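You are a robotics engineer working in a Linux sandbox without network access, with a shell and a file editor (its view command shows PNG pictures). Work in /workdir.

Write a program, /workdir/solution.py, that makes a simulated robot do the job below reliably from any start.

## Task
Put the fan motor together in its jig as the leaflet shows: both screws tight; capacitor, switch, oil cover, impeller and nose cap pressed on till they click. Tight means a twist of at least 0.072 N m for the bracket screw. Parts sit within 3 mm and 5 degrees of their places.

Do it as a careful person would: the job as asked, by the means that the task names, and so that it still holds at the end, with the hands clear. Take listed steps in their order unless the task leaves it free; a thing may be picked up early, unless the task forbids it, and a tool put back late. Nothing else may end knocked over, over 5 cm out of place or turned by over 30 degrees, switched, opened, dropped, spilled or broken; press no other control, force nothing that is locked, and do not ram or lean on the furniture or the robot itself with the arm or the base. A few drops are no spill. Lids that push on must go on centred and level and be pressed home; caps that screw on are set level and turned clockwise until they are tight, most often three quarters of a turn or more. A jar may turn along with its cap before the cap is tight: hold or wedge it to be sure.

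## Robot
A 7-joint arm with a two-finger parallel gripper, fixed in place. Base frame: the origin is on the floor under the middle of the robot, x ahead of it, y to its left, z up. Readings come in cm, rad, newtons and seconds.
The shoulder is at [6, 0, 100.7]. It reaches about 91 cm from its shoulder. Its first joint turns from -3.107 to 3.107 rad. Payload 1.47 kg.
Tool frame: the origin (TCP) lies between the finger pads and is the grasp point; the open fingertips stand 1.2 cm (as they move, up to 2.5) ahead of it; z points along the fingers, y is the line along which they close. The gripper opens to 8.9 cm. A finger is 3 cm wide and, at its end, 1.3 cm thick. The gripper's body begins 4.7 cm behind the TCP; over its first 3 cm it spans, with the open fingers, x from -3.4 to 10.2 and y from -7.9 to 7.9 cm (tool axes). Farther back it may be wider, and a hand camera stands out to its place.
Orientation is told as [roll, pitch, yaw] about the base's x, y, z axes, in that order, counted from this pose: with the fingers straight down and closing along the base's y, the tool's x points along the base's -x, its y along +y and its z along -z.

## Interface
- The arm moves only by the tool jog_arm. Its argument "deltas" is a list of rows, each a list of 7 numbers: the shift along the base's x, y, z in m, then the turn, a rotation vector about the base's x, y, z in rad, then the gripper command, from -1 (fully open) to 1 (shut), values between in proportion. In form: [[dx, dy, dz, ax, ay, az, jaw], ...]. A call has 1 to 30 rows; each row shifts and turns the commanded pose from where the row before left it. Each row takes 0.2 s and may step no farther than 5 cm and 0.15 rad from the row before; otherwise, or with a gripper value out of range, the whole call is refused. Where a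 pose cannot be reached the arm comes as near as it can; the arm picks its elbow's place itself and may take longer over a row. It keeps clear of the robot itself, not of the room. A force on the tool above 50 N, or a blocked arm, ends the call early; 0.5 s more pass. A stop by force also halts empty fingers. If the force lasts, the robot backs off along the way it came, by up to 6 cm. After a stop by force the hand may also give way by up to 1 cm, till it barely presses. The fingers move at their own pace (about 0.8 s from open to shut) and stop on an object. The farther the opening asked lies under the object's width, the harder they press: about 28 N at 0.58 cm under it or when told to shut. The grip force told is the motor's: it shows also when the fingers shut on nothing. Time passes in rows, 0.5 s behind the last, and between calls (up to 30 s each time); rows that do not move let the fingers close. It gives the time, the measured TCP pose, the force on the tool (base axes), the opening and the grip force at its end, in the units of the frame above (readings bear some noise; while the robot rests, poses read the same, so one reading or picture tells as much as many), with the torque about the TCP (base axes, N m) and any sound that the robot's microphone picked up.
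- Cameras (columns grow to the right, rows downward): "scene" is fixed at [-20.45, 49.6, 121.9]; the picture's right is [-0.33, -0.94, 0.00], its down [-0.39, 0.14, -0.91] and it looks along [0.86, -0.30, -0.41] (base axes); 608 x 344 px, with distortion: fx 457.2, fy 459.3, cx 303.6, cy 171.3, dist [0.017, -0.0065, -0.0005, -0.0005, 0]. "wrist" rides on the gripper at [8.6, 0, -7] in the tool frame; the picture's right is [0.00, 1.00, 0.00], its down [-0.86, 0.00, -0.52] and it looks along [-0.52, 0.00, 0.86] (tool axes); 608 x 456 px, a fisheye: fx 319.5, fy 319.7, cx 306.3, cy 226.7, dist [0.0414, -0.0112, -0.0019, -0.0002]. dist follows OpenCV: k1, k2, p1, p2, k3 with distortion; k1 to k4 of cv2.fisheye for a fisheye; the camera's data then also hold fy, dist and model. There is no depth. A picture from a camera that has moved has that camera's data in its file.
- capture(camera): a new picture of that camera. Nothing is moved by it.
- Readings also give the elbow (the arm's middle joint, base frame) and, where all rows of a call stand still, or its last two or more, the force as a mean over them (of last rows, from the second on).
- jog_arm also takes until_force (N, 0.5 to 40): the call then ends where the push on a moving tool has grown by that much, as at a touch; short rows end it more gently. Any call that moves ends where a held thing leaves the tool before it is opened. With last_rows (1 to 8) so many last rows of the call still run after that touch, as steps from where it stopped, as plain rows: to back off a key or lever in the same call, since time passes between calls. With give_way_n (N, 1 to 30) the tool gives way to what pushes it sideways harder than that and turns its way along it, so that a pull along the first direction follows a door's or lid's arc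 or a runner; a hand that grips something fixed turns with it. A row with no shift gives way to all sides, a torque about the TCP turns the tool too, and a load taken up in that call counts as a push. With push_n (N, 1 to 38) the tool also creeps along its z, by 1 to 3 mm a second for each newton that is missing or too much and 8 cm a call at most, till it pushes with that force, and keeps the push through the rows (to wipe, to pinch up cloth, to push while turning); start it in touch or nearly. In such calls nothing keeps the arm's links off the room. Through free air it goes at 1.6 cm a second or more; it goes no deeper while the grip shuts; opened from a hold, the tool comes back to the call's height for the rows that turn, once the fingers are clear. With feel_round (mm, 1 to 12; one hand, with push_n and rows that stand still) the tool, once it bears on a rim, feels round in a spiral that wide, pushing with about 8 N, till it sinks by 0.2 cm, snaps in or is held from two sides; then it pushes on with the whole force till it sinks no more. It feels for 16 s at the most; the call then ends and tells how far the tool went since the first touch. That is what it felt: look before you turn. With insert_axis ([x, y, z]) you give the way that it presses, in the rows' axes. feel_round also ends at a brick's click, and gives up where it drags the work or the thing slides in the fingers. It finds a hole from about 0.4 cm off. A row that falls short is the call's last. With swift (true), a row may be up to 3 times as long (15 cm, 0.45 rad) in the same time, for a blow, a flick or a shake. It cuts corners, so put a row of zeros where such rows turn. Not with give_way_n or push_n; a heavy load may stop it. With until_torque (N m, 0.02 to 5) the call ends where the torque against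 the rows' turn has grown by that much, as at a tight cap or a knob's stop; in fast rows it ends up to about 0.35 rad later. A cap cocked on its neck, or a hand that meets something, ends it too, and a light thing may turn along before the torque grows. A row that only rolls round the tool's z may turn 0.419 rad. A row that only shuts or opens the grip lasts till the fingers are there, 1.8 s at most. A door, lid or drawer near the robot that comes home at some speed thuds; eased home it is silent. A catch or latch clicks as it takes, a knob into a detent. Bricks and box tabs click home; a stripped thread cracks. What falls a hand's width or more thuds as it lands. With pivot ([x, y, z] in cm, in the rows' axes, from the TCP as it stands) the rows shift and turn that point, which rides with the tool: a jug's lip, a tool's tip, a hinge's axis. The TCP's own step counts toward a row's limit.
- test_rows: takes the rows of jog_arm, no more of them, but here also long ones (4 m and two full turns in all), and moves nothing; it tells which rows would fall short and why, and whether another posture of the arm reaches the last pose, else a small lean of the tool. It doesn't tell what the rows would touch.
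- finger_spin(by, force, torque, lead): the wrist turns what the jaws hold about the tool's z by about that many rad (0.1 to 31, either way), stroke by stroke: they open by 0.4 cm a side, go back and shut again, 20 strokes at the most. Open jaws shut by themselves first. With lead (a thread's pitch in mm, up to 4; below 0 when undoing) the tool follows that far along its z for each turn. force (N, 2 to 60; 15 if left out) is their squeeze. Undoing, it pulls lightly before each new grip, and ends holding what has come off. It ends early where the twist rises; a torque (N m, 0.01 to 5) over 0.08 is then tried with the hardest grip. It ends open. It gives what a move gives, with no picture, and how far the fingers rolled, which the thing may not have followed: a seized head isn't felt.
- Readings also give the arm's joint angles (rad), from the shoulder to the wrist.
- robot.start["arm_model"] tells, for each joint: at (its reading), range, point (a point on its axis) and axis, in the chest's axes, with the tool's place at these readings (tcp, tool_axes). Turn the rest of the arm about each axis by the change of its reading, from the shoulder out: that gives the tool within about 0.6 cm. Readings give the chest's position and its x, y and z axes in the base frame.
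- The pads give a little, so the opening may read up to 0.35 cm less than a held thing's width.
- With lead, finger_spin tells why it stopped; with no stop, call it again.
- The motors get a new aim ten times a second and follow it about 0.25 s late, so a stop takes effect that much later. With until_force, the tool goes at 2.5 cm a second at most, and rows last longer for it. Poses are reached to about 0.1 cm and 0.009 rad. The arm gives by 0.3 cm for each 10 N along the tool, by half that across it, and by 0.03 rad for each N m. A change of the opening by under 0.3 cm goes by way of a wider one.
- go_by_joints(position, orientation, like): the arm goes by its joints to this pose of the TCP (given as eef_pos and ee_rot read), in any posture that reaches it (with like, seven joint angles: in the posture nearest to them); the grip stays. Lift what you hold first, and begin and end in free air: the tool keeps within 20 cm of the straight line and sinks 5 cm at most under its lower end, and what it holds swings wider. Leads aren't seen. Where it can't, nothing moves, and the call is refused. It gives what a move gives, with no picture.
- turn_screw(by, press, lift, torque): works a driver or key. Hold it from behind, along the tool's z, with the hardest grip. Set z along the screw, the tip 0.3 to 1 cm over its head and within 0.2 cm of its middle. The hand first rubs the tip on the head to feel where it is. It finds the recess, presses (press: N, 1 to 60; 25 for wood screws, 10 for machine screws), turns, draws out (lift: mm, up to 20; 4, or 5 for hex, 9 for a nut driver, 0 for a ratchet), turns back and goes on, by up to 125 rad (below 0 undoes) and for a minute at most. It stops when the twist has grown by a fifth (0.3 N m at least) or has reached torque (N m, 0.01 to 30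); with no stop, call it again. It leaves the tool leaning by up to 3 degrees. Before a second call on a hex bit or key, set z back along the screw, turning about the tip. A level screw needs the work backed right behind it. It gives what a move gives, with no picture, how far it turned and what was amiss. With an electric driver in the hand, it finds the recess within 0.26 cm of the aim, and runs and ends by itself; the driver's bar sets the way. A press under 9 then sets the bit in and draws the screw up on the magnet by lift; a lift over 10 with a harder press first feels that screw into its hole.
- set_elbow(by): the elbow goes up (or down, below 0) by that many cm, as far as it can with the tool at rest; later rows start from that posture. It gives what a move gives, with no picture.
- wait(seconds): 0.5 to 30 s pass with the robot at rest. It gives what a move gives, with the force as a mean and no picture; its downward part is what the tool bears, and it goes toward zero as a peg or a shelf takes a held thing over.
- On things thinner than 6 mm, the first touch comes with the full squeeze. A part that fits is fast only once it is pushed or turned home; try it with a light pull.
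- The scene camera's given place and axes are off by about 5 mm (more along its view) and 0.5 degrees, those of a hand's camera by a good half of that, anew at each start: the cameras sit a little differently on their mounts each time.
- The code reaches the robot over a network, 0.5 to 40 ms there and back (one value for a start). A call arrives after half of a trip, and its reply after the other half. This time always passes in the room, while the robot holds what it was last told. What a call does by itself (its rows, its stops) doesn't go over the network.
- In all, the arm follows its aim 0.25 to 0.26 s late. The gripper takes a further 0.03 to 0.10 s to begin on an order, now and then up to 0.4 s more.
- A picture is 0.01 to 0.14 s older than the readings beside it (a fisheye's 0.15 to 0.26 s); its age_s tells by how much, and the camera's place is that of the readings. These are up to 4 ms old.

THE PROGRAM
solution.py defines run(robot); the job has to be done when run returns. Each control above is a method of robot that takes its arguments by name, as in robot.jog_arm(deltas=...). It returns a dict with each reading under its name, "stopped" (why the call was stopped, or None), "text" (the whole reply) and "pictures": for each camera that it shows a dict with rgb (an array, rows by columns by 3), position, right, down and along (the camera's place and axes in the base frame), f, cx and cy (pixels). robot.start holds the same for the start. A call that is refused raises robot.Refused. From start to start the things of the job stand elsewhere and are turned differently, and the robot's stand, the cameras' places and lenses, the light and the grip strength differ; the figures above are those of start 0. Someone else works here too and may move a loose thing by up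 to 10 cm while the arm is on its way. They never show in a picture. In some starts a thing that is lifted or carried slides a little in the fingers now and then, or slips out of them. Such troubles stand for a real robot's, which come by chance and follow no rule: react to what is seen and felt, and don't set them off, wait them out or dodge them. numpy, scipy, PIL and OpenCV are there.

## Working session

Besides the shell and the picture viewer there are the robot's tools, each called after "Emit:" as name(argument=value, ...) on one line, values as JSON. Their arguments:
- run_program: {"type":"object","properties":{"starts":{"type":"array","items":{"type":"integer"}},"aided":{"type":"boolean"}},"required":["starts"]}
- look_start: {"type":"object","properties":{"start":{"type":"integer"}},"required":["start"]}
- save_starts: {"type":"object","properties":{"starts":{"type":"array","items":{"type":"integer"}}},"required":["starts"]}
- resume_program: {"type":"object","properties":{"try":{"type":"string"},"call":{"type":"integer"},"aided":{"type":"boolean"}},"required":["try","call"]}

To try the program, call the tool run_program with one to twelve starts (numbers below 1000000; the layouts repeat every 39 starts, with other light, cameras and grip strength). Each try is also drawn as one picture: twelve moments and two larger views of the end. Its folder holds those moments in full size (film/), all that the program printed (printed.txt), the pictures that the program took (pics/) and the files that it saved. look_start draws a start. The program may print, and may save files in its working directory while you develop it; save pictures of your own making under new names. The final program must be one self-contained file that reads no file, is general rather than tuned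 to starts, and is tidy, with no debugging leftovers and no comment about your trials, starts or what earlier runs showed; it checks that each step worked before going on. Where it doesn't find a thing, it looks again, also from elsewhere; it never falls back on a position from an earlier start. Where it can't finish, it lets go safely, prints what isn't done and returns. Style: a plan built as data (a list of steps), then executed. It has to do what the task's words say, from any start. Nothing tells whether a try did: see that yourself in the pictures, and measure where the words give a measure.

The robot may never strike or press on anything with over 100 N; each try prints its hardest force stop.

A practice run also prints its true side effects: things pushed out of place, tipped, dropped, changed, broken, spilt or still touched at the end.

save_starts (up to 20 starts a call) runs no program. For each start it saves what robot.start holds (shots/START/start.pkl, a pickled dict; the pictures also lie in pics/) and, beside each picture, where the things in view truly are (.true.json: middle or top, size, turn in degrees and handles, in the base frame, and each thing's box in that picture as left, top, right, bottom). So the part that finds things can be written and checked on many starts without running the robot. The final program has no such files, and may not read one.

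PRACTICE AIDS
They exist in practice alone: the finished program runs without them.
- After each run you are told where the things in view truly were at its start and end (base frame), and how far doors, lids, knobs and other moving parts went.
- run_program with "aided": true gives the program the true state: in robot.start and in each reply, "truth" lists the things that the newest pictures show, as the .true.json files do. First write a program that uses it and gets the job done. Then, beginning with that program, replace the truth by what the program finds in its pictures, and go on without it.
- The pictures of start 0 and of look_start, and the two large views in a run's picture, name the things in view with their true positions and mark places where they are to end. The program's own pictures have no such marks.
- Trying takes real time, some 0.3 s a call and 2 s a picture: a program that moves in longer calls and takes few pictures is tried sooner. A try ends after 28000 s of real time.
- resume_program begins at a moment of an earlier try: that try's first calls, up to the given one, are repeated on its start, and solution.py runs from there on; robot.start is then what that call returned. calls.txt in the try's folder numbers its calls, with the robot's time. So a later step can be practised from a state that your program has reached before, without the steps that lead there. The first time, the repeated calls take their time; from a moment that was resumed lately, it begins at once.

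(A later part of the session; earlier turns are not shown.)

```bash
cd /workdir && cat src/60_grips.py src/70_cell.py
```

```text
# ---------------------------------------------------------------- choosing grips

@dataclass(eq=False)
class Faces:
    """Two opposite faces by which a part can be held. They lie along the y of a frame, a width apart,
    and reach so far along its x and its z."""
    frame: np.ndarray
    width: float
    reach: tuple
    cost: float = 0.0


def sides(width, low, high, half=0.0, yaw=0, x=0.0, cost=0.0):
    return Faces(pose((x, 0, (low + high) / 2), yaw=yaw * DEG), width, (half, (high - low) / 2), cost)


def ends(height, reach, cost=1.0):
    return Faces(pose(EZ * height / 2, turn(90 * DEG * EX)), height, reach, cost)


FACES = {
    FOOT: [sides(1.18, 2.3, 5.5, 0, yaw, x, 0.6 * abs(np.cos(yaw * DEG))) for x in (-4, 4) for yaw in range(0, 360, 30)],
    CAPACITOR: [sides(3.36, 0.8, 3.05, 0.6, 90), sides(1.42, 0.8, 3.05, 1.55), ends(3.17, (0.7, 0))],
    SWITCH: [sides(2.0, 0.8, 2.55, 0.65, 90), sides(1.5, 0.8, 2.55, 0.9), ends(3.17, (0.5, 0))],
    PLAIN_BUSH: [sides(1.74, 0.05, 1.55), ends(1.6, (0.6, 0.6))],
    STATOR: [sides(5.58, 0.55, 3.0, 0, yaw, cost=abs(yaw) / 150) for yaw in range(-45, 46, 15)],
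    ROTOR: [sides(0.98, 4.0, 7.25), sides(0.58, 7.5, 10.5, cost=0.5), sides(2.7, 1.7, 3.75)],
    SPACER: [sides(1.6, 0.05, 0.97), ends(1.02, (0.55, 0.55))],
    TOP_BRACKET: [sides(3.0, 0.6, 1.28, 4.8)],
    SCREW: [sides(0.88, 1.65, 1.97), ends(1.99, (0.15, 0.15))],
    FLANGED_BUSH: [sides(2.5, 0.95, 1.66), ends(1.71, (0.6, 0.6))],
    OIL_COVER: [sides(3.2, 0.05, 1.17), ends(1.22, (1.1, 1.1))],
    IMPELLER: [sides(3.2, 1.2, 2.13, 0, yaw) for yaw in range(0, 120, 15)],
    NOSE_CAP: [sides(2.22, 0.05, 1.15)],
}


class Grips:
    """The tool poses, in a part's axes, that hold it by two faces. Each comes from one of a ring of ways."""

    def __init__(self, kind, faces):
        self.width, tip, frame, (half, rise) = faces.width, fingertip(faces.width), faces.frame, faces.reach
        self.endwise = abs(frame[2, 1]) > 0.5
        count = 1 if self.endwise and not kind.folds else 48
        self.ways = frame @ pose(axes=aimed(0.0, np.arange(count) * 7.5 * DEG)) @ pose(-tip * EZ)
        patch = lattice(*[span(-r, r, 0.15 if min(half, rise) > 0.2 else 0.04) for r in (half, 0, rise)])
        patch, skin = (apply(inverse(self.ways), p).astype(np.float32) for p in (apply(frame, patch), kind.shape.skin(0.2)))
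        aside = np.array([0, 0.4, 0.8, 1.05, 1.28, *np.arange(1.7, max(half, rise) + 1.2, 0.6)])
        aside = np.unique(np.r_[aside, -aside])
        across = np.abs(skin[:, None, :, 0] - aside[:, None])
        wider = (across < 1.65) & (np.abs(np.abs(skin[:, None, :, 1]) - faces.width / 2 - 2.5) < 2.46)
        deepest = np.minimum(np.where(wider, skin[:, None, :, 2], 99).min(2) - tip - 0.08,
                             np.where(across < 4, skin[:, None, :, 2], 99).min(2) + 4)
        way, column, bite = lattice(range(count), range(len(aside)), np.arange(-10, 12)).T
        shift = np.c_[aside[column], 0 * bite, 0.15 * bite].astype(np.float32)
        x, behind = patch[way, :, 0] - shift[:, :1], tip + shift[:, 2:] - patch[way, :, 2]
        within = np.minimum(1.5 - np.abs(x), np.minimum(behind, 3.2 - behind))
        covered = (within > 0.02) / ((within > 0.02).sum(1, keepdims=True) + 1e-9)
        middle = [(covered * c).sum(1) for c in (x, behind)]
        length = np.sqrt(12 * sum((covered * (c - m[:, None]) ** 2).sum(1) for c, m in zip((x, behind), middle)))
        weight_at = apply(inverse(self.ways), kind.middle)[way] - shift
        lever = np.hypot(weight_at[:, 0] - middle[0], tip - weight_at[:, 2] - middle[1])
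        secure = within.max(1)
        kept = (secure > 0.14) & (length > 0.2) & (behind.min(1) < 0.5) & (shift[:, 2] < deepest[way, column])
        self.way, self.poses = way[kept], self.ways[way[kept]] @ pose(shift[kept])
        self.cost = (0.2 / secure[kept].clip(0, 0.7) + 0.35 / length[kept] + 0.12 * lever[kept]
                     + 0.1 * np.abs(shift[kept, 0]) + faces.cost)


@cache
def grips_of(kind):
    return [Grips(kind, faces) for faces in FACES[kind]]


@dataclass(frozen=True)
class Fit:
    """How the open hand fits round a part: each finger's gap, the margin kept, and how far the hand
    stands off the part's middle, so that one finger draws the part in."""
    gap: float
    margin: float
    cost: float
    aside: float = 0.0

    def opening(self, width):
        return round(min(WIDE_OPEN, width + 2 * (self.gap + abs(self.aside))), 2)

    @cache
    def swept(self, width):
        """Points that the hand passes as it comes along the tool's z and closes: tips, palm and fingers."""
        apart = fingers(self.opening(width)).skin(0.5)
        points = np.r_[apart, fingers(width).skin(0.5), apart[::2] - 2.5 * EZ]
        if self.aside:
            points = np.r_[points, fingers(round(width + self.gap + abs(self.aside), 2)).skin(0.5)]
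        tips = points[points[:, 2] > fingertip(self.opening(width)) - 0.2]
        return [p + self.aside * EY for p in (tips, PALM.skin(1.3), points)]


FITS = [Fit(0.2, 0.1, 1.0), Fit(0.35, 0.2, 0.4), Fit(0.6, 0.4, 0.0)]
DRAWING_FITS = [Fit(0.3, 0.1, 1.2 + 0.4 * abs(aside), aside) for aside in (-0.8, 0.8, -1.5, 1.5)]


class Site:
    """A pose of a part among its neighbours, where it is to be taken or let go."""

    def __init__(self, kind, place, relief, chain, fits=FITS):
        if not kind.folds:
            level = cross(EZ, place[:3, 2])
            side = unit(level if norm(level) > 0.1 else cross(place[:3, 2], relief.bench[:3, 0]))
            place = pose(place[:3, 3], np.c_[cross(side, place[:3, 2]), side, place[:3, 2]])
        self.poses = place @ pose(yaw=np.arange(0, 360, 360 / (kind.folds or 24)) * DEG)
        self.kind, self.relief, self.chain, self.fits, self.reach, self.tried = kind, relief, chain, fits, {}, {}

    def reach_costs(self, grips):
        """For each way and each of the part's like poses: how awkward it is for the arm."""
        if grips not in self.reach:
            tools = self.poses @ grips.ways[:, None]
            lean = np.arccos((-tools[..., 2, 2]).clip(-1, 1))
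            steepest = 98 if self.poses[0, 2, 3] > TABLE + 5 else 68
            fair = (lean < steepest * DEG) & (np.abs(tools[..., 2, 1]) < 0.75) & (tools[..., 2, 0] > -0.8)
            costs = np.full(lean.shape, np.inf)
            if fair.any():
                joints, easy = self.chain.solve(shifted(tools[fair], 2 * EZ))
                easy &= (np.abs(joints[:, 6]) < 2.75) & (self.relief.headroom(np.eye(4), self.chain.link_points(joints)) > 0.5)
                costs[fair] = np.where(easy, 0.7 * lean[fair] ** 2 + 0.6 * tools[fair][:, 2, 1] ** 2
                                       + 0.03 * np.abs(joints[:, 6]), np.inf)
            self.reach[grips] = costs
        return self.reach[grips]

    def best(self, grips, index):
        """For some of the grips: the least cost here, with the like pose and the fit that give it."""
        known = self.tried.setdefault(grips, np.full((len(grips.cost), 3), np.nan))
        new = index[np.isnan(known[index, 0])]
        reach = self.reach_costs(grips)[grips.way[new]]
        costs, fits = np.full(reach.shape, np.inf), np.zeros(reach.shape)
        for number, fit in enumerate(self.fits):
            roomier = 0 < number < len(FITS)
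            rows, columns = np.nonzero(np.isfinite(costs) if roomier else np.isfinite(reach) & np.isinf(costs))
            tools = self.poses[columns] @ grips.poses[new[rows]]
            tips, palm, swept = fit.swept(grips.width)
            for points, margin, above in ((tips, fit.margin, 0.1), (palm, 2 * fit.margin, 0.3), (swept, fit.margin, 0.1)):
                free = self.relief.headroom(tools, points, margin) > above
                rows, columns, tools = rows[free], columns[free], tools[free]
            if fit.aside:
                drawn = shifted(self.poses[columns], fit.aside * tools[:, :3, 1])
                free = (self.relief.headroom(drawn, self.kind.shape.skin(0.5)) > -0.1) & (np.abs(tools[:, 2, 1]) < 0.05)
                rows, columns = rows[free], columns[free]
            costs[rows, columns], fits[rows, columns] = reach[rows, columns] + fit.cost, number
        which = costs.argmin(1)
        known[new] = np.c_[costs.min(1), which, fits[np.arange(len(new)), which]]
        return known[index].T


@dataclass
class Transfer:
    """A grip that serves at two sites, with the part's poses and the hand's fits there."""
    cost: float = np.inf
    grips: Grips = None
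    index: int = 0
    poses: tuple = ()
    fits: tuple = ()

    @property
    def grip(self):
        return self.grips.poses[self.index]


def best_transfer(kind, start, end, bound=np.inf, shunned=()):
    """The cheapest grip that takes a part from one site to another. Grips like the shunned ones cost more."""
    found = Transfer(bound)
    for grips in grips_of(kind):
        if grips.cost.min() > found.cost:
            continue
        extra = grips.cost + sum(0.6 * (norm(turn_between(grips.poses, old)) < 0.1) for old in shunned)
        least = extra + sum(site.reach_costs(grips).min(1)[grips.way] for site in (start, end))
        order, batch = np.argsort(least), 600 // len(start.poses)
        for first in range(0, len(order), batch):
            index = order[first:first + batch]
            index = index[least[index] < found.cost]
            if not len(index):
                break
            index = index[np.isfinite(start.best(grips, index)[0])]
            both = [site.best(grips, index) for site in (start, end)]
            total = extra[index] + both[0][0] + both[1][0]
            if len(index) and total.min() < found.cost:
                i = total.argmin()
                found = Transfer(total[i], grips, index[i], [s.poses[int(e[1, i])] for s, e in zip((start, end), both)],
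                                 [s.fits[int(e[2, i])] for s, e in zip((start, end), both)])
    return found if found.grips else Transfer()


def spare_sites(kind, relief, chain, avoided=(), count=3):
    """Sites on free stretches of the bench, near the jig, for each way in which a part can lie."""
    spots = apply(relief.bench, lattice(np.arange(-24, 25), np.arange(BENCH_FRONT + 4, 18), [0]))
    room = cv2.distanceTransform((relief.heights < 0.1).astype(np.uint8), cv2.DIST_L2, 3) * relief.CELL
    room = room[relief.cells(apply(relief.back, spots))] - 0.7 * kind.size
    merit = room.clip(None, 4) - 0.04 * norm(spots - relief.bench[:3, 3]) - 0.3 * (norm((spots - chain.shoulder)[:, :2]) - 58).clip(0)
    merit -= sum(0.5 * (14 - norm((spots - point)[:, :2])).clip(0) for point in avoided)
    for _ in range(count):
        spot, sites = spots[merit.argmax()], []
        for down in kind.downs[:3 if kind is CAPACITOR else 2] if kind is not SCREW else kind.downs[2:]:
            rest = shortest_turn(down, -EZ)
            around = 1 if abs(rest[2, 2]) > 0.99 and not kind.folds else 12
            for place in pose(axes=rest, yaw=np.arange(around) * 30 * DEG + heading(relief.bench)):
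                place = shifted(place, spot - place[:3, :3] @ kind.middle)
                place = shifted(place, EZ * (TABLE - apply(place, kind.shape.skin(0.1))[:, 2].min()))
                if relief.headroom(place, kind.shape.skin(0.3), 0.6) > -0.1:
                    sites.append(Site(kind, place, relief, chain))
        merit[norm(spots - spot) < 6] = -99
        yield sites


def plan_transfer(kind, start, seat, shunned=()):
    """The next transfer that brings a part nearer to its seat, and whether it ends there."""
    detour = 1.0
    best, direct = best_transfer(kind, start, seat, shunned=shunned), True
    total = best.cost
    for sites in spare_sites(kind, start.relief, start.chain):
        if total < 3.5 + 2 * min(grips.cost.min() for grips in grips_of(kind)):
            break
        for site in sites:
            first = best_transfer(kind, start, site, total - detour - 1, shunned)
            second = best_transfer(kind, site, seat, total - detour - first.cost) if first.grips else first
            if second.grips:
                best, direct, total = first, False, first.cost + second.cost + detour
        if best.grips:
            break
    return best, direct


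# ---------------------------------------------------------------- looking and getting about

# Views of the whole bench: the spot in the jig's axes, the distance, and the hand's bearing and tilt in degrees.
SURVEY = [((u, v), 28, 90, 20) for u, v in ((-21, -2), (-7, -2), (7, -2), (21, -2), (21, 15), (7, 15), (-7, 15), (-21, 15))]
SURVEY += [((3, 3), 25, 180, 0), ((14, 5), 25, 0, 10), ((3, 3), 25, 90, 50)]
WHOLE_BENCH = (-33, 32.5, -14, 28)
SURE = 0.3


class Cell:
    """What is known of the bench and of the things on it."""

    def __init__(self, robot):
        self.arm, self.chance = Arm(robot), np.random.default_rng(0)
        self.mount, self.green, self.room = np.eye(4), None, None
        self.things, self.fitted, self.reliefs = {}, [], {}
        self.held, self.hold = None, None       # the thing in the hand, and its pose in the tool's axes

    @property
    def bench(self):
        return self.room.bench

    @property
    def loose(self):
        return [t for t in self.things.values() if t.name in LOOSE and t not in self.fitted and t is not self.held]

    def others(self, *without):
        return [t for t in self.things.values() if t not in without and t is not self.held]

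    def relief(self, *without):
        """The heights of all that is known, but for some things and the one in the hand."""
        things = self.others(*without)
        key = id(self.room), b"".join(thing.pose.tobytes() for thing in things)
        if key not in self.reliefs:
            self.reliefs = {**dict(list(self.reliefs.items())[-3:]), key: self.room.adding(things)}
        return self.reliefs[key]

    # ---- getting about

    def clear(self, tools, joints, margin=1.2, high=True):
        """Which of the arm's poses keep a margin from everything? Kept high, an empty hand also
        clears whatever may have been moved into its way."""
        points, relief = hand_points(round(self.arm.opening, 1))[::2], self.relief()
        if self.held:
            points = np.r_[points, apply(self.hold, self.held.kind.shape.skin(0.5))]
        free = relief.headroom(tools, points, margin) > margin
        free &= relief.headroom(np.eye(4), self.arm.chain.link_points(joints)) > 0.3
        if high and not self.held:
            tallest = max([apply(t.pose, t.kind.shape.skin(0.5))[:, 2].max() for t in self.loose] + [TABLE])
            floor = tallest + 0.7 if "rotor" in self.things else TABLE + 12
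            free &= apply(tools, points[::4])[..., 2].min(1) > floor
        return free

    def lifts(self, tool, joints):
        """Free poses that a straight move from a pose reaches, upward and inward: (cost, pose, joints)."""
        rise, pull = lattice([0, 1.5, 3.5, 6, 9, 13, 18, 24], [0, 2.5, 7]).T
        inward = unit((apply(self.bench, (-2, -12, 0)) - tool[:3, 3]) * (1, 1, 0))
        ways = np.outer(rise, EZ) + np.outer(pull, inward)
        tools = shifted(tool, ways)
        angles, easy = self.arm.chain.solve(tools, joints)
        easy &= (np.abs(angles - joints).max(1) < 1.2) & self.clear(tools, angles)
        for i in np.flatnonzero(easy & (pull > 0)):
            between = fractions(norm(ways[i]), 0.7)[:, None]
            easy[i] = self.clear(shifted(tool, between * ways[i]), joints + between * (angles[i] - joints), 0.1, False).all()
        return [(rise[i] + 1.5 * pull[i], tools[i], angles[i]) for i in np.flatnonzero(easy)]

    def swing_is_clear(self, start, end):
        joints = np.linspace(start, end, 3 + int(np.abs(end - start).max() / 0.04))
        tools = self.arm.chain.forward(joints)[0]
        places = tools[:, :3, 3]
        return (places[:, 2].min() > places[[0, -1], 2].min() - 4
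                and norm(places - np.linspace(places[0], places[-1], len(places))).max() < 17
                and self.clear(tools[::4], joints[::4]).all() and self.clear(tools, joints).all())

    def route(self, start, goal):
        """The lowest way between two poses of the arm: where it leaves the one, and comes down to the other."""
        ways = sorted(product(self.lifts(*start), self.lifts(*goal)), key=lambda way: way[0][0] + way[1][0])
        return next(((up, down) for up, down in ways[:150] if self.swing_is_clear(up[2], down[2])), None)

    def travel(self, goal):
        """Goes to a pose, over all that stands between."""
        arm = self.arm
        (joints,), (easy,) = arm.chain.solve(goal[None])
        if not easy:
            raise Trouble("a pose is out of reach")
        here, there = (arm.aim, arm.joints), (goal, joints)
        legs = [self.route(here, there)]
        for u, v, z in ((-2, -6, 22), (-8, -12, 30)):
            if None in legs:
                hub = self.bench @ pose((u, v, z), aimed(90 * DEG, 0.0))
                hub = hub, arm.chain.solve(hub[None])[0][0]
                legs = [self.route(here, hub), self.route(hub, there)]
        if None in legs:
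            raise Trouble("there is no free way to a pose")
        for (rise, up, _), (_, down, angles) in legs:
            if rise:
                arm.jog(up)
            arm.swing(down, angles)
        if norm(goal[:3, 3] - arm.aim[:3, 3]) > 0.01 and arm.jog(goal, 0.5, until_force=6):
            raise Trouble("the hand met something on its way down")

    # ---- looking

    def view(self):
        view = View(self.arm.picture(), self.arm.tool, self.arm.opening, self.mount)
        if self.green is not None:
            view.paint(self.bench, self.green, self.room.leaflet)
        return view

    def look_at(self, point, distance, manner=None, unlike=(), without=()):
        """A view of a point: in a manner (bearing, tilt), or else aslant and unlike some other views."""
        bearing, tilt, further = lattice(np.arange(24) * 15 * DEG, np.arange(-25, 66, 15) * DEG, [1, 1.15, 1.35, 1.6]).T
        axes = aimed(bearing + heading(self.bench), tilt)
        rays = axes @ LENS[:3, :3] @ unit([0, -0.2, 1])
        tools = pose(point - rays * (distance * further)[:, None] - axes @ LENS[:3, 3], axes)
        if manner:
            costs = np.abs(wrap(bearing - manner[0] * DEG)) + 2 * np.abs(tilt - manner[1] * DEG)
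        else:
            sight = point + 0.3 * EZ - rays[:, None] * np.arange(0.6, 14, 0.3)[:, None]
            costs = 1.5 * np.abs(np.arccos(-rays[:, 2]) - 30 * DEG) + 0.3 * np.abs(tilt)
            costs += 2 * (self.relief(*without).headroom(np.eye(4), sight, 0.3) < 0)
            costs += sum(5 * (rays @ unit(point - view.eye) - 0.72).clip(0) for view in unlike)
        joints, easy = self.arm.chain.solve(tools)
        costs += 3 * (further - 1) + 0.08 * np.abs(joints - self.arm.joints).max(1)
        order = np.argsort(costs)
        order = order[(easy & (np.abs(joints[:, 6]) < 2.7))[order]]
        for i in order[self.clear(tools[order], joints[order], 1.6)][:5]:
            if self.route((self.arm.aim, self.arm.joints), (tools[i], joints[i])) or i != order[0]:
                self.travel(tools[i])
                return self.view()
        raise Trouble("a spot cannot be looked at")

    def look_round(self, point, distance, count=2, without=()):
        views = []
        for _ in range(count):
            views.append(self.look_at(point, distance, unlike=views, without=without))
        return views

    def survey(self, turned=0):
        return [self.look_at(apply(self.bench, (*spot, 0)), distance, (bearing + turned, tilt))
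                for spot, distance, bearing, tilt in SURVEY]

    def learn_bench(self):
        """Finds the bench, its fixtures and the leaflet, and the hand camera's true place. Returns the views."""
        shoulder, leaflet = self.arm.chain.shoulder, (25, 0, 0)
        bench, _ = find_bench([View(self.arm.picture("scene"))], np.zeros(2), 85, 1.0, np.arange(0, 360, 3) * DEG)
        self.room, views = Relief.of_room(bench, shoulder, leaflet, doubt=1), []
        for half, looks in ((8, lambda: [self.look_at(apply(self.bench, (2, 0, 0)), 36, (90, 20))]), (2, self.survey)):
            views += looks()
            yaws = heading(bench) + np.arange(-6, 7) * half * 0.2 * DEG
            bench, match = find_bench(views, bench[:2, 3], half, 0.4, yaws)
            if match < 1:
                raise Trouble("the jig is not to be seen")
            self.room = Relief.of_room(bench, shoulder, leaflet, doubt=1.5)
        fixtures = [Thing(name, kind, bench @ pose((*place, 0))) for name, (kind, place) in FIXTURES.items()]
        for fixture in fixtures:
            fit([fixture], views, fixtures, (1, 1, 0, 0, 0, 0.1), (8, 6, 6, 4, 4, 3))
        self.mount = calibrate(fixtures, views, fixtures, self.mount, (4, 3, 3, 2, 2, 1.5, 1, 1))
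        self.things, bench = {fixture.name: fixture for fixture in fixtures}, fixtures[0].pose
        self.green = bench_green(views, bench)
        self.room = Relief.of_room(bench, shoulder, find_leaflet(views, bench, self.green))
        for view in views:
            view.paint(bench, self.green, self.room.leaflet)
        return views

    # ---- finding

    def ground(self, thing=None):
        """What loose things may rest on."""
        firm = [t for t in self.others(thing) if t.name in FIXTURES or t.kind is SCREWDRIVER or t in self.fitted]
        return Relief(self.bench, self.room.leaflet).adding(firm)

    def area_round(self, point, radius):
        u, v, _ = apply(inverse(self.bench), point)
        return u - radius, u + radius, v - radius, v + radius

    def candidates(self, name, views, area):
        """Where a thing may be: the best fit at each of several places, the best first."""
        old, places = self.things.get(name), []
        for score, thing in find(name, LOOSE[name], views, self.others(old), self.ground(old), area, self.chance):
            if all(norm(thing.middle - other.middle) > 1.5 for _, other in places):
                places.append((score, thing))
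        return places

    def take_stock(self, views):
        """Finds the loose things: first those that are plain to see, then the rest by a closer look."""
        for name in LOOSE:
            found = self.candidates(name, views, WHOLE_BENCH)
            best, rival = [*(score for score, _ in found), 0, 0][:2]
            if best > (0.36 if LOOSE[name] is SCREW else min(SURE, max(0.13, 2 * rival))):
                self.things[name] = found[0][1]
        for name in LOOSE:
            if name not in self.things:
                self.search(name, views, WHOLE_BENCH)

    def examine(self, thing):
        """Looks closely where a thing is thought to be, and fits it anew. Tells whether it is there."""
        known = self.things.get(thing.name)
        views = self.look_round(thing.middle, 17 + 0.6 * thing.kind.size, without=[known])
        same = Thing(thing.name, thing.kind, thing.pose)
        found = [(1.03 * settle(same, views, self.others(known), self.ground(known)), same)]
        found += self.candidates(thing.name, views, self.area_round(thing.middle, thing.kind.size + 2.5))
        score, best = max(found, key=lambda entry: entry[0])
        if score < (0.5 if thing.kind is SCREWDRIVER else 0.8) * SURE:
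            return False
        self.things.setdefault(thing.name, thing).pose = best.pose
        self.seen = views
        return True

    def search(self, name, views, area):
        """Examines the places in an area where a thing may be, till it is found."""
        return any(self.examine(thing) for _, thing in self.candidates(name, views, area)[:4])

    def locate(self, name):
        """Makes sure of where a thing is; if it has gone, looks round its place, then all over the bench."""
        thing = self.things.get(name)
        if thing and (self.examine(thing) or self.search(name, self.look_round(thing.middle * (1, 1, 0) + TABLE * EZ, 28, 3),
                                                         self.area_round(thing.middle, 16))):
            return thing
        for turned in (-45, 45):
            if self.search(name, self.survey(turned), WHOLE_BENCH):
                return self.things[name]
        raise Trouble(f"the {name} is not to be found")

    def gone(self, thing, views):
        """Do the views show that a thing is not where it was?"""
        spots = apply(thing.pose, thing.kind.probes[0])
        views = [view for view in best_views(thing, views) if norm(view.eye - thing.middle) < 36
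                 and len(view.unhidden(spots, self.others(thing))) > 0.5 * len(spots)]
        return bool(views) and colour_match(thing, views, self.others(thing)) < 0.13
```

```bash
cd /workdir && cat src/80_work.py src/90_plan.py dev/tail.py dev/build.sh
```

```text
# ---------------------------------------------------------------- handling parts

@dataclass(frozen=True)
class Step:
    """Puts a part on the motor. Its place is told from another part's axis and from the jig's plate."""
    part: str
    on: str
    place: tuple
    depth: float                # how far above its place it first meets the motor
    drop: float = 0.0           # how far above its place it is let go
    shaft: float = None         # down to this height it follows the rotor's shaft, however that leans
    finish: str = None          # "click" or "tighten"
    straddle: float = 0.0       # the fingers' opening for pressing it


PLATE = TABLE + 1.2
SCREW_TRAVEL = 0.5
PECKS = np.concatenate([np.zeros((2, 3))] + [radius * ring(np.arange(count) * step * DEG) for radius, count, step in
                                             ((0.06, 3, 120), (0.11, 6, 60), (0.18, 8, 135), (0.26, 9, 160))])


class Hands:
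    """Takes parts, carries them and sets them down."""

    def __init__(self, cell):
        self.cell, self.arm, self.transfer = cell, cell.arm, None

    def site(self, kind, place, without, fits=FITS):
        if kind.reversible and place[2, 2] < -0.5:
            place = place @ pose(kind.middle, turn(np.pi * EY)) @ pose(-kind.middle)
        return Site(kind, place, self.cell.relief(*without), self.arm.chain, fits)

    def pick(self, thing, transfer):
        """Takes a thing as a transfer tells, after a last look from just above it."""
        cell, arm, fit_, width = self.cell, self.arm, transfer.fits[0], transfer.grips.width
        thing.pose, grip = transfer.poses[0], transfer.grip @ pose(fit_.aside * EY)
        arm.grip(fit_.opening(width))
        cell.travel(thing.pose @ grip @ pose(-2.5 * EZ))
        view, before = cell.view(), thing.pose
        fit([thing], [view], cell.others(thing), (0.15, 0.15, 0, 0, 0, 0.08), (4, 3, 2, 1.5, 1.5))
        if cell.gone(thing, [view]) or norm(apply(before, thing.kind.middle) - thing.middle) > 0.35:
            raise Trouble(f"the {thing.name} has moved")
        goal = thing.pose @ grip
        if arm.jog(goal, 0.15, until_force=4) and norm(arm.tool[:3, 3] - goal[:3, 3]) > 0.15:
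            raise Trouble(f"the fingers met something beside the {thing.name}")
        arm.trim(goal, 0.06, 2)
        hold = inverse(arm.tool) @ thing.pose
        hold[1, 3] = inverse(transfer.grip)[1, 3]
        arm.grip(0)
        if not width - 0.45 - 0.7 * transfer.grips.endwise < arm.opening < width + 0.2 or arm.opening < 0.12:
            raise Trouble(f"the fingers did not close on the {thing.name}")
        cell.held, cell.hold, self.transfer = thing, hold, transfer
        if arm.jog(shifted(arm.aim, 2.5 * EZ), 0.3, until_force=12):
            raise Trouble(f"the {thing.name} is stuck")
        self.check_hold()

    def check_hold(self):
        """Looks how the part sits in the fingers."""
        cell, view = self.cell, self.cell.view()
        thing, tool, trials = cell.held, self.arm.tool, []
        pinch = apply(tool, EZ * (fingertip(self.arm.opening) - 0.5))
        across = unit(tool[:3, 1] * (1, 1, 0))
        axes = np.c_[cross(across, EZ), across, EZ]
        for slide, twist in [(None, 0)] + list(product((0, 0.3, 0.7), (0, -0.25, 0.25))):
            start = nudged(tool @ cell.hold, np.r_[-EZ * (slide or 0), twist * tool[:3, 1]], pinch)
            trial = Thing(thing.name, thing.kind, start)
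            slack = (0.06, 0.06, 0.03, 0, 0, 0.02) if slide is None else (0.1, 0.06, 0.4, 0.01, 0.2, 0.03)
            share = fit([trial], [view], cell.others(), slack, (5, 4, 3, 2, 1.5, 1.5), axes, pinch)
            trials.append((share * (1.15 if slide is None else 1), trial))
        share, trial = max(trials, key=lambda entry: entry[0])
        if share < 0.2 or self.arm.opening < 0.12:
            raise Trouble(f"the {thing.name} does not sit in the fingers as it should")
        cell.hold = inverse(tool) @ trial.pose

    def height_over(self, place):
        return (self.arm.tool @ self.cell.hold)[2, 3] - place[2, 3]

    def let_go(self, opening):
        """Opens the fingers and draws them back."""
        cell, arm = self.cell, self.arm
        cell.held.pose, cell.held = arm.tool @ cell.hold, None
        arm.grip(opening)
        arm.jog(arm.aim @ pose(-2.5 * EZ), 0.5)

    def set_down(self, place, opening):
        """Sets the held part on the bench."""
        cell, arm = self.cell, self.arm
        cell.travel(shifted(place, 2 * EZ) @ inverse(cell.hold))
        self.check_hold()
        arm.jog(shifted(place, 0.5 * EZ) @ inverse(cell.hold), 0.3, until_force=4)
        if not arm.jog(shifted(arm.aim, -1.2 * EZ), 0.06, until_force=2.5):
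            raise Trouble(f"the {cell.held.name} did not meet the bench")
        self.let_go(opening)

    def set_aside(self):
        """Sets the held part down on a free stretch of the bench, in whichever way the grip allows."""
        cell, grips, index = self.cell, self.transfer.grips, np.array([self.transfer.index])
        for sites in spare_sites(cell.held.kind, cell.relief(), self.arm.chain):
            cost, which, fit_, site = min(((*site.best(grips, index)[:, 0], site) for site in sites),
                                          key=lambda entry: entry[0], default=(np.inf, 0, 0, None))
            if cost < np.inf:
                return self.set_down(site.poses[int(which)], FITS[int(fit_)].opening(grips.width))
        raise Trouble(f"there is no place to put the {cell.held.name} down")

    def lower(self, path, step):
        """Lowers the held part along a path of its poses, feeling round wherever it bears too early."""
        cell, arm, end = self.cell, self.arm, path[-1]
        tools = [place @ inverse(cell.hold) for place in path]
        if not step.drop:
            tools.append(shifted(tools[-1], -0.45 * EZ))
        heights = [tool[2, 3] for tool in tools][::-1]
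        offset, centre, lowest, pecks = 0 * EZ, 0 * EZ, np.inf, 0
        arm.jog(tools[0], 0.3, until_force=4)
        arm.trim(tools[0])
        while pecks < len(PECKS):
            ahead = [tool for tool in tools if tool[2, 3] < arm.aim[2, 3] - 0.02]
            touched = any(arm.jog(shifted(tool, offset), 0.08, until_force=3) for tool in ahead)
            height = self.height_over(end)
            if not touched or height < 0.17:
                return height
            if height < lowest - 0.25:
                centre, lowest, pecks = offset, height, 0
            offset, pecks, z = centre + PECKS[pecks], pecks + 1, arm.tool[2, 3] + 0.18
            again = pose([np.interp(z, heights, [tool[i, 3] for tool in tools][::-1]) for i in (0, 1)] + [z], tools[0][:3, :3])
            arm.jog(shifted(arm.aim, 0.18 * EZ))
            arm.jog(shifted(again, offset))
            arm.trim(shifted(again, offset), 0.035, 1)
        raise Trouble(f"the {step.part} does not go in")

    def upright_pose(self, point, opening, without, bearings):
        """A pose for the upright hand with its fingertips at a point, with the most room round it."""
        tools = pose(point + EZ * fingertip(opening), aimed(np.array(bearings), 0.0))
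        joints, easy = self.arm.chain.solve(tools)
        room = sum(self.cell.relief(*without).headroom(tools, hand_points(opening), margin) > -0.05 for margin in (0, 0.3, 0.8))
        merit = np.where(easy & (np.abs(joints[:, 6]) < 2.1), room - 0.1 * np.abs(joints[:, 6]), -9)
        if merit.max() < 0.5:
            raise Trouble("the hand has no room over the motor")
        return tools[merit.argmax()]

    def press(self, thing, step, seat):
        """Presses a part from above till it clicks. Tells whether it did."""
        arm, clicks, opening = self.arm, self.arm.clicks, step.straddle
        skin = thing.kind.shape.skin(0.1)
        top = apply(seat, EZ * skin[np.abs(skin[:, 1]) >= opening / 2, 2].max())
        bearings = heading(self.cell.things["foot bracket"].pose) + np.arange(4) * 90 * DEG
        goal = self.upright_pose(top, opening, [thing, self.cell.things["rotor"]][:1 + (not opening)], bearings)
        arm.grip(opening)
        self.cell.travel(shifted(goal, (thing.pose[2, 3] - seat[2, 3] + 1.5) * EZ))
        arm.jog(shifted(goal, -0.5 * EZ), 0.08, until_force=3)
        for force in (15, 25, 35):
            if arm.clicks == clicks:
                arm.jog(shifted(arm.aim, -1.5 * EZ), 0.08, until_force=force)
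                arm.jog(shifted(arm.tool, 0.3 * EZ))
        arm.jog(shifted(arm.aim, 2 * EZ))
        return arm.clicks > clicks

    def tighten(self, screw):
        """Turns a screw with the fingertips, stroke by stroke, till it resists. Tells whether it did."""
        cell, arm, opening = self.cell, self.arm, 1.6
        bracket = cell.things["top bracket"]
        top = apply(bracket.pose, 1.33 * EZ)[2]
        head = apply(screw.pose, 1.8 * EZ)
        middle = self.upright_pose(np.r_[head[:2], top], opening, [screw], heading(bracket.pose) + np.array([0, np.pi]))
        back, forth = (middle @ pose(yaw=angle * DEG) for angle in (-45, 45))
        arm.grip(opening + 0.6)
        cell.travel(shifted(middle, 2 * EZ))
        arm.trim(shifted(middle, 2 * EZ))
        if not arm.jog(shifted(middle, -0.4 * EZ), 0.07, until_force=3) or arm.tool[2, 3] > middle[2, 3] + 0.3:
            raise Trouble(f"the fingers do not come down beside the {screw.name}")
        lift = (arm.tool[2, 3] + 0.05 - middle[2, 3]) * EZ
        back, forth, resisted = shifted(back, lift), shifted(forth, lift), 0
        for _ in range(48):
            arm.jog(back)
            arm.trim(back, 0.05, 2)
            arm.grip(0)
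            if not 0.45 < arm.opening < 1.1:
                raise Trouble(f"the fingers lost the {screw.name}")
            if resisted < 2:
                resisted = (resisted + 1) * arm.jog(forth, until_torque=0.078)
            else:
                resisted += 1 + arm.jog(forth, twist_step=0.07, until_torque=0.14) * 0
            arm.grip(opening)
            if resisted > 3:
                break
        arm.jog(shifted(arm.aim, 3 * EZ), 0.5)
        return resisted > 3


# ---------------------------------------------------------------- the assembly

class Assembly:
    """Carries out steps, each till it is seen to be done."""

    def __init__(self, robot):
        self.cell = Cell(robot)
        self.arm, self.hands, self.shunned = self.cell.arm, Hands(self.cell), {}

    def seat(self, step):
        things = self.cell.things
        yaw = heading(things["jig" if step.on == "jig" else "foot bracket"].pose)
        return pose((*things[step.on].pose[:2, 3], PLATE), yaw=yaw) @ pose(step.place)

    def path(self, step, axes):
        """A part's poses on its way down to where it is let go."""
        seat, heights = self.seat(step), [step.depth + 0.35, step.drop]
        if step.shaft is not None:
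            heights[1:1] = [h for h in (step.shaft, step.shaft - 0.4) if h > step.drop]
        path = []
        for height in heights:
            place = seat[:3, 3] + height * EZ
            if step.shaft is not None and height >= step.shaft:
                foot, axis = self.cell.things["rotor"].pose[:3, [3, 2]].T
                place = foot + axis * (place[2] - foot[2]) / axis[2]
            path.append(pose(place, axes))
        return path

    def plan(self, thing, step, without=()):
        """The next transfer for a part, as if some things were not there, and whether it ends on the motor."""
        start = self.hands.site(thing.kind, thing.pose, [thing, *without], FITS + DRAWING_FITS)
        seat = self.hands.site(thing.kind, shifted(self.seat(step), step.drop * EZ), [thing, *without])
        return plan_transfer(thing.kind, start, seat, self.shunned.get(thing.name, ()))

    def plan_removal(self, thing, avoided):
        """A transfer that takes a thing to a free stretch of the bench, away from some points."""
        start = self.hands.site(thing.kind, thing.pose, [thing], FITS + DRAWING_FITS)
        for sites in spare_sites(thing.kind, self.cell.relief(), self.arm.chain, avoided):
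            best = Transfer()
            for site in sorted(sites, key=lambda site: abs(site.poses[0, 2, 2] - start.poses[0, 2, 2]))[:12]:
                found = best_transfer(thing.kind, start, site, best.cost - 0.3, self.shunned.get(thing.name, ()))
                best = found if found.grips else best
            if best.grips:
                return best
        return Transfer()

    def obstacle(self, thing, step, cost):
        """A loose thing whose removal makes a part's transfer possible or much easier, or None."""
        cell, spots = self.cell, np.array([thing.middle, self.seat(step)[:3, 3]])
        near = [(norm((other.middle - spots)[:, :2]).min() - 0.5 * other.kind.size, other) for other in cell.loose
                if other is not thing and other.kind in FACES]
        near = [other for gap, other in sorted(near, key=lambda entry: entry[0]) if gap < 12]
        if not near or self.plan(thing, step, near)[0].cost > min(cost - 1.5, 99):
            return None
        movable = []
        for other in near[:5]:
            if self.plan_removal(other, spots).grips:
                movable.append(other)
                if self.plan(thing, step, [other])[0].cost < min(cost - 1.5, 99):
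                    return other
        return movable[0] if movable and cost == np.inf else None

    def carry_aside(self, thing, transfer):
        self.take(thing, transfer)
        self.hands.set_down(transfer.poses[1], transfer.fits[1].opening(transfer.grips.width))

    def take(self, thing, transfer):
        try:
            self.hands.pick(thing, transfer)
        except Trouble:
            self.shunned.setdefault(thing.name, []).append(transfer.grip)
            raise

    def fetch(self, step):
        """Makes the next move that brings a part nearer to its place. Tells whether it was put there."""
        cell = self.cell
        thing = cell.locate(step.part)
        for other in [other for other in cell.loose if other is not thing and cell.gone(other, cell.seen)]:
            cell.locate(other.name)
        seat = self.seat(step)
        shadow = Relief(cell.bench, cell.room.leaflet).adding([Thing(thing.name, thing.kind, seat)])
        obstacle = next((other for other in cell.loose if other is not thing and shadow.headroom(
            shifted(other.pose, EZ * (TABLE + 0.5 - other.middle[2])), other.kind.shape.skin(0.3) * 0.999, 0.4) < -other.kind.size - 0.1), None)
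        transfer, direct = (Transfer(), False) if obstacle else self.plan(thing, step)
        if not obstacle and transfer.cost > 4.5:
            obstacle = self.obstacle(thing, step, transfer.cost)
        if obstacle:
            avoided = np.array([thing.middle, seat[:3, 3]])
            thing = cell.locate(obstacle.name)
            transfer, direct = self.plan_removal(thing, avoided), False
        if not transfer.grips:
            raise Trouble(f"there is no way to take the {thing.name}")
        if not direct:
            self.carry_aside(thing, transfer)
            return False
        self.take(thing, transfer)
        self.put_on(thing, step, transfer)
        return True

    def put_on(self, thing, step, transfer):
        """Brings the held part down on its place and lets it go."""
        cell, arm, hands = self.cell, self.arm, self.hands
        path = self.path(step, transfer.poses[1][:3, :3])
        cell.travel(shifted(path[0], 1.2 * EZ) @ inverse(cell.hold))
        hands.check_hold()
        clicks = arm.clicks
        hands.lower(path, step)
        if step.finish == "click" and arm.clicks == clicks:
            arm.jog(shifted(arm.aim, -0.9 * EZ), 0.06, until_force=14)
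        self.clicked = arm.clicks > clicks
        hands.let_go(transfer.fits[1].opening(transfer.grips.width))

    def inspect(self, step):
        """Looks at the motor from two sides. Returns how far above its place the step's part sits, or None."""
        cell, thing = self.cell, self.cell.things[step.part]
        seat, earlier = self.seat(step), [t for t in cell.fitted if t is not thing]
        views = cell.look_round(apply(seat, thing.kind.middle), 19, without=[thing, *earlier])
        if earlier:
            foot, before = earlier[0], earlier[0].pose
            fit([foot], views, cell.others(), (0.15, 0.15, 0, 0, 0, 0.03))
            for part in earlier[1:]:
                part.pose = foot.pose @ inverse(before) @ part.pose
                if part.kind is ROTOR:
                    fit([part], views, cell.others(), (0.03, 0.03, 0, 0.05, 0.05, 0), (6, 4, 3, 2, 1.5, 1), about=part.pose[:3, 3])
                else:
                    fit([part], views, cell.others(), (0.05, 0.05, 0, 0, 0, 0.01), (2, 1.5, 1))
        seat, trials = self.seat(step), []
        spin = heading(thing.pose) if not thing.kind.folds else heading(seat) + np.round(
            (heading(thing.pose) - heading(seat)) * thing.kind.folds / (2 * np.pi)) * 2 * np.pi / thing.kind.folds
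        for height in np.arange(-SCREW_TRAVEL * (step.finish == "tighten"), step.depth + 0.3, 0.5):
            trial = Thing(thing.name, thing.kind, pose(seat[:3, 3] + height * EZ, yaw=spin))
            share = fit([trial], views, cell.others(thing), (0.15, 0.15, 0.3, 0.05, 0.05, 0.05), (5, 4, 3, 2, 1.5, 1))
            trials.append((share * colour_match(trial, views, cell.others(thing)), trial))
        score, trial = max(trials, key=lambda entry: entry[0])
        cell.seen = views
        if score < 0.12:
            return None
        thing.pose = trial.pose
        off = inverse(seat) @ thing.pose
        askew = norm(off[:2, 3]) > 0.3 or off[2, 2] < np.cos(8 * DEG)
        return max(off[2, 3], 0.5) if askew else off[2, 3]

    def finish(self, step):
        """Checks a part that has been let go on the motor and makes it fast. Tells whether it is done."""
        cell, thing = self.cell, self.cell.things[step.part]
        height = self.inspect(step)
        if height is None or height > 0.35:
            return False
        if thing not in cell.fitted:
            cell.fitted.append(thing)
        if step.finish == "click" and not self.clicked:
            self.clicked = self.hands.press(thing, step, self.seat(step))
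            return self.clicked and self.finish(step)
        if step.finish == "tighten":
            return self.hands.tighten(thing) and (self.inspect(step) or 0) < 0.2 - SCREW_TRAVEL
        return True

    def recover(self):
        """Frees the hand after trouble."""
        cell, arm = self.cell, self.arm
        if cell.held and arm.opening < 0.12:
            cell.held.pose, cell.held = shifted(arm.tool @ cell.hold, 0 * EZ), None
        if cell.held:
            self.hands.set_aside()
        else:
            arm.grip(arm.opening + 0.8)
            arm.jog(arm.aim @ pose(-2 * EZ), 0.5)

    def carry_out(self, step):
        cell, troubles = self.cell, 0
        for _ in range(14):
            try:
                thing = cell.things.get(step.part)
                if (thing in cell.fitted or self.fetch(step)) and self.finish(step):
                    return
            except Trouble as trouble:
                troubles += 1
                print(f"{step.part}: {trouble}")
                if troubles > 6:
                    raise
                self.recover()
        raise Trouble(f"the {step.part} will not stay in its place")


# ---------------------------------------------------------------- the plan

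PLAN = [
    Step("foot bracket", "jig", (0, 0, 0), 0.6),
    Step("switch", "foot bracket", (0, 4.6, 0.6), 0.7, finish="click", straddle=0.9),
    Step("capacitor", "foot bracket", (0, -4.5, 0.6), 0.7, finish="click"),
    Step("plain bush", "foot bracket", (0, 0, 0.4), 0.8),
    Step("stator", "foot bracket", (0, 0, 1.35), 3.8),
    Step("rotor", "plain bush", (0, 0, 0.45), 4.4),
    Step("spacer", "rotor", (0, 0, 4.3), 6.8, drop=0.7, shaft=2.2),
    Step("top bracket", "foot bracket", (0, 0, 5.1), 6.0, shaft=4.6),
    Step("first screw", "top bracket", (-4, 0, 5.3), 1.15, finish="tighten"),
    Step("second screw", "top bracket", (4, 0, 5.3), 1.15, finish="tighten"),
    Step("flanged bush", "top bracket", (0, 0, 5.55), 5.5, shaft=1.6),
    Step("oil cover", "rotor", (0, 0, 6.45), 4.6, shaft=0, finish="click", straddle=1.4),
    Step("impeller", "rotor", (0, 0, 7.8), 3.3, shaft=0, finish="click", straddle=1.0),
    Step("nose cap", "rotor", (0, 0, 10.0), 1.1, shaft=0, finish="click"),
]


def run(robot):
    assembly, left = Assembly(robot), list(PLAN)
    try:
        assembly.cell.take_stock(assembly.cell.learn_bench())
        while left:
            assembly.carry_out(left[0])
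            print(f"{left.pop(0).part}: done")
    except Trouble as trouble:
        print(f"Stopped: {trouble}. Not done: {', '.join(step.part for step in left)}.")


# ======== dev logging (not part of the final program)
import pickle as _pk, time as _tm, traceback as _tb, os as _os
np.set_printoptions(suppress=True,precision=2,linewidth=200)
_TN={'foot bracket':'motor foot bracket','stator':'wound stator','spacer':'shaft spacer','top bracket':'motor top bracket','first screw':'bracket screw','second screw':'bracket screw','impeller':'fan impeller','capacitor':'run capacitor','switch':'speed switch','screwdriver':'green cross screwdriver'}
_G={'n':0,'calls':0,'truth':[],'cell':None,'t0':_tm.time()}
def _L(*a): print('  [%d]'%_G['calls'],*a,flush=True)
def _wrapm(cls,name,after=None,before=None):
    f=getattr(cls,name)
    def g(self,*a,**k):
        if before: before(self,*a,**k)
        r=f(self,*a,**k)
        if after: after(self,r,*a,**k)
        return r
    setattr(cls,name,g)
def _loc(p): return apply(inverse(_G['cell'].bench),p).round(2)
def _err(th,P=None):
    P=th.pose if P is None else P; sk=th.kind.shape.skin(.1); c=apply(P,(sk.min(0)+sk.max(0))/2); T=[t for t in _G['truth'] if t['name']==_TN.get(th.name,th.name)]
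    own='tilt %.1f'%(np.arccos(P[2,2].clip(-1,1))/DEG)
    if not T: return own
    t=min(T,key=lambda t:norm(t['centre']-c)); return own+' truth-est %s tilt %s'%((np.array(t['centre'])-c).round(2),t['tilt'])
class _Rb:
    def __init__(s,r): s.r=r; s.start=r.start; s.Refused=r.Refused
    def __getattr__(s,n):
        def f(**k):
            _G['calls']+=1; x=getattr(s.r,n)(**k)
            if n=='capture': _G['truth']=x.get('truth',[])
            else:
                h=[l for l in x['text'].splitlines() if l.startswith('heard')]
                if h: _L(h)
                if x['stopped'] and 'asked' not in x['stopped']: _L('STOP',n,x['stopped'])
            return x
        return f
def _snap(tag):
    c=_G['cell']; _pk.dump(dict(mount=c.mount,green=c.green,bench=c.bench,leaflet=c.room.leaflet,things={n:t.pose for n,t in c.things.items()},fitted=[t.name for t in c.fitted],calls=_G['calls'],start={k:v for k,v in _G['start'].items() if k!='pictures'}),open(f'state_{tag}.pkl','wb'))
_pic=Arm.picture
def _picture(self,camera='wrist'):
    p=_pic(self,camera); _G['n']+=1; c=_G['cell']
    ok,buf=cv2.imencode('.png',p['rgb'])
    _pk.dump(dict(picture={**p,'rgb':buf},tool=self.tool,opening=self.opening,truth=_G['truth'],calls=_G['calls'],things={n:t.pose for n,t in c.things.items()},held=c.held and c.held.name,hold=c.hold,fitted=[t.name for t in c.fitted]),open('v%03d.pkl'%_G['n'],'wb')); return p
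Arm.picture=_picture
_wrapm(Cell,'__init__',lambda s,r,*a: _G.update(cell=s))
_wrapm(Cell,'take_stock',lambda s,r,*a:(_L('stock',[n for n in LOOSE if n not in s.things],np.round(s.room.leaflet,2),'%.0fs'%(_tm.time()-_G['t0'])),_snap('stock')))
_settle=settle
def settle(*a,**k):
    r=_settle(*a,**k); _G['best']=max(_G.get('best',0),r); return r
_wrapm(Cell,'examine',lambda s,r,t:_L('examine',t.name,'v%d'%_G['n'],r,'%.2f'%_G['best'],_loc(s.things.get(t.name,t).middle),_err(s.things.get(t.name,t))),lambda s,t:_G.update(best=0))
_wrapm(Cell,'gone',lambda s,r,t,v: r and _L('GONE',t.name,'v%d'%_G['n']))
def _tl(T): return round(float(np.copysign(np.arccos(-T[2,2].clip(-1,1)),T[2,0])/DEG))
_wrapm(Hands,'pick',None,lambda s,t,tr:_L('pick',t.name,'cost %.1f w %.2f'%(tr.cost,tr.grips.width),'tilts',[_tl(p@tr.grip) for p in tr.poses],'gaps',tr.fits[0].gap,tr.fits[0].aside,tr.fits[1].gap,'to',_loc(tr.poses[1][:3,3])))
_fit=fit
def fit(*a,**k):
    r=_fit(*a,**k); _G.setdefault('shares',[]).append(r); return r
def _hold(s,r):
    c=s.cell; d=c.hold@inverse(_G['hold']); T=s.arm.tool; m=c.held.kind.middle
    _L('hold v%d w %.2f'%(_G['n'],s.arm.opening),'steady %.2f free %.2f'%(_G['shares'][0],max(_G['shares'][1:])),'moved',(apply(c.hold,m)-apply(_G['hold'],m)).round(2),(turn_between(np.eye(4),d)/DEG).round(1),_err(c.held,T@c.hold))
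_wrapm(Hands,'check_hold',_hold,lambda s:_G.update(hold=s.cell.hold,shares=[]))
_jog=Arm.jog
def _jog2(s,goal,*a,**k):
    r=_jog(s,goal,*a,**k)
    if 'end' in _G and k.get('until_force') and r:
        P=s.tool@s.cell_.hold if s.cell_.held else s.tool; _G['touch'].append('%s F%s'%(((P[:3,3]-_G['end'][:3,3])).round(2),np.round(s.reply['wrist_force']).astype(int)))
    if k.get('until_torque'): _G.setdefault('tq',[]).append('%s%d'%('*' if r else '',s.reply['wrist_force'][2]))
    return r
Arm.jog=_jog2
_lower=Hands.lower
def _lower2(s,path,step):
    _G.update(end=path[-1],touch=[]); s.arm.cell_=s.cell
    try: r=_lower(s,path,step); return r
    finally: t=_G['touch']; _G.pop('end'); _L('lower',len(t),'touches',' | '.join(t if len(t)<7 else t[:3]+t[-3:]),'-> %.2f'%s.height_over(path[-1]))
Hands.lower=_lower2
_wrapm(Hands,'tighten',lambda s,r,t:_L('tighten',r,len(_G['tq']),' '.join(_G.pop('tq')[-12:])))
_wrapm(Hands,'press',lambda s,r,*a:_L('press',r))
_cm=colour_match
def colour_match(*a):
    r=_cm(*a); _G.setdefault('cm',[]).append(r*_G.get('shares',[0])[-1]); return r
_wrapm(Assembly,'inspect',lambda s,r,st:_L('inspect v%d'%_G['n'],st.part,r if r is None else round(r,2),'score %.2f'%max(_G['cm']),(inverse(s.seat(st))@s.cell.things[st.part].pose)[:3,3].round(2),_err(s.cell.things[st.part]),'foot',_loc(s.cell.things['foot bracket'].pose[:3,3])[:2]),lambda s,st:_G.update(cm=[]))
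_wrapm(Assembly,'carry_out',lambda s,r,st:(_snap(st.part.replace(' ','_')),_L('%.0fs'%(_tm.time()-_G['t0']))))
_run=run
def run(robot):
    _G['start']=robot.start
    cfg=eval(open('/workdir/tmp/resume.txt').read()) if _os.path.exists('/workdir/tmp/resume.txt') else None
    if cfg and robot.start['time']>1:
        S=_pk.load(open(cfg,'rb')); robot.start.update({k:S['start'][k] for k in ('arm_model',)}); _G['calls']=S['calls']
        def learn(c):
            c.mount,c.green=S['mount'],S['green']; c.room=Relief.of_room(S['bench'],c.arm.chain.shoulder,S['leaflet']); K={**LOOSE,**{n:k for n,(k,_) in FIXTURES.items()}}
            c.things={n:Thing(n,K[n],p) for n,p in S['things'].items()}; c.fitted=[c.things[n] for n in S['fitted']]; c.arm.grip(c.arm.opening)
        Cell.learn_bench=learn; Cell.take_stock=lambda c,v:None; PLAN[:]=[s for s in PLAN if s.part not in S['fitted']]
    try: _run(_Rb(robot))
    except Exception: _tb.print_exc(limit=-6,file=__import__('sys').stdout)
#!/bin/bash
cd /workdir; if [ "$1" = final ]; then cat src/*.py > solution.py; else cat src/*.py dev/tail.py > solution.py; fi; python -c "import solution" && wc -l solution.py
```

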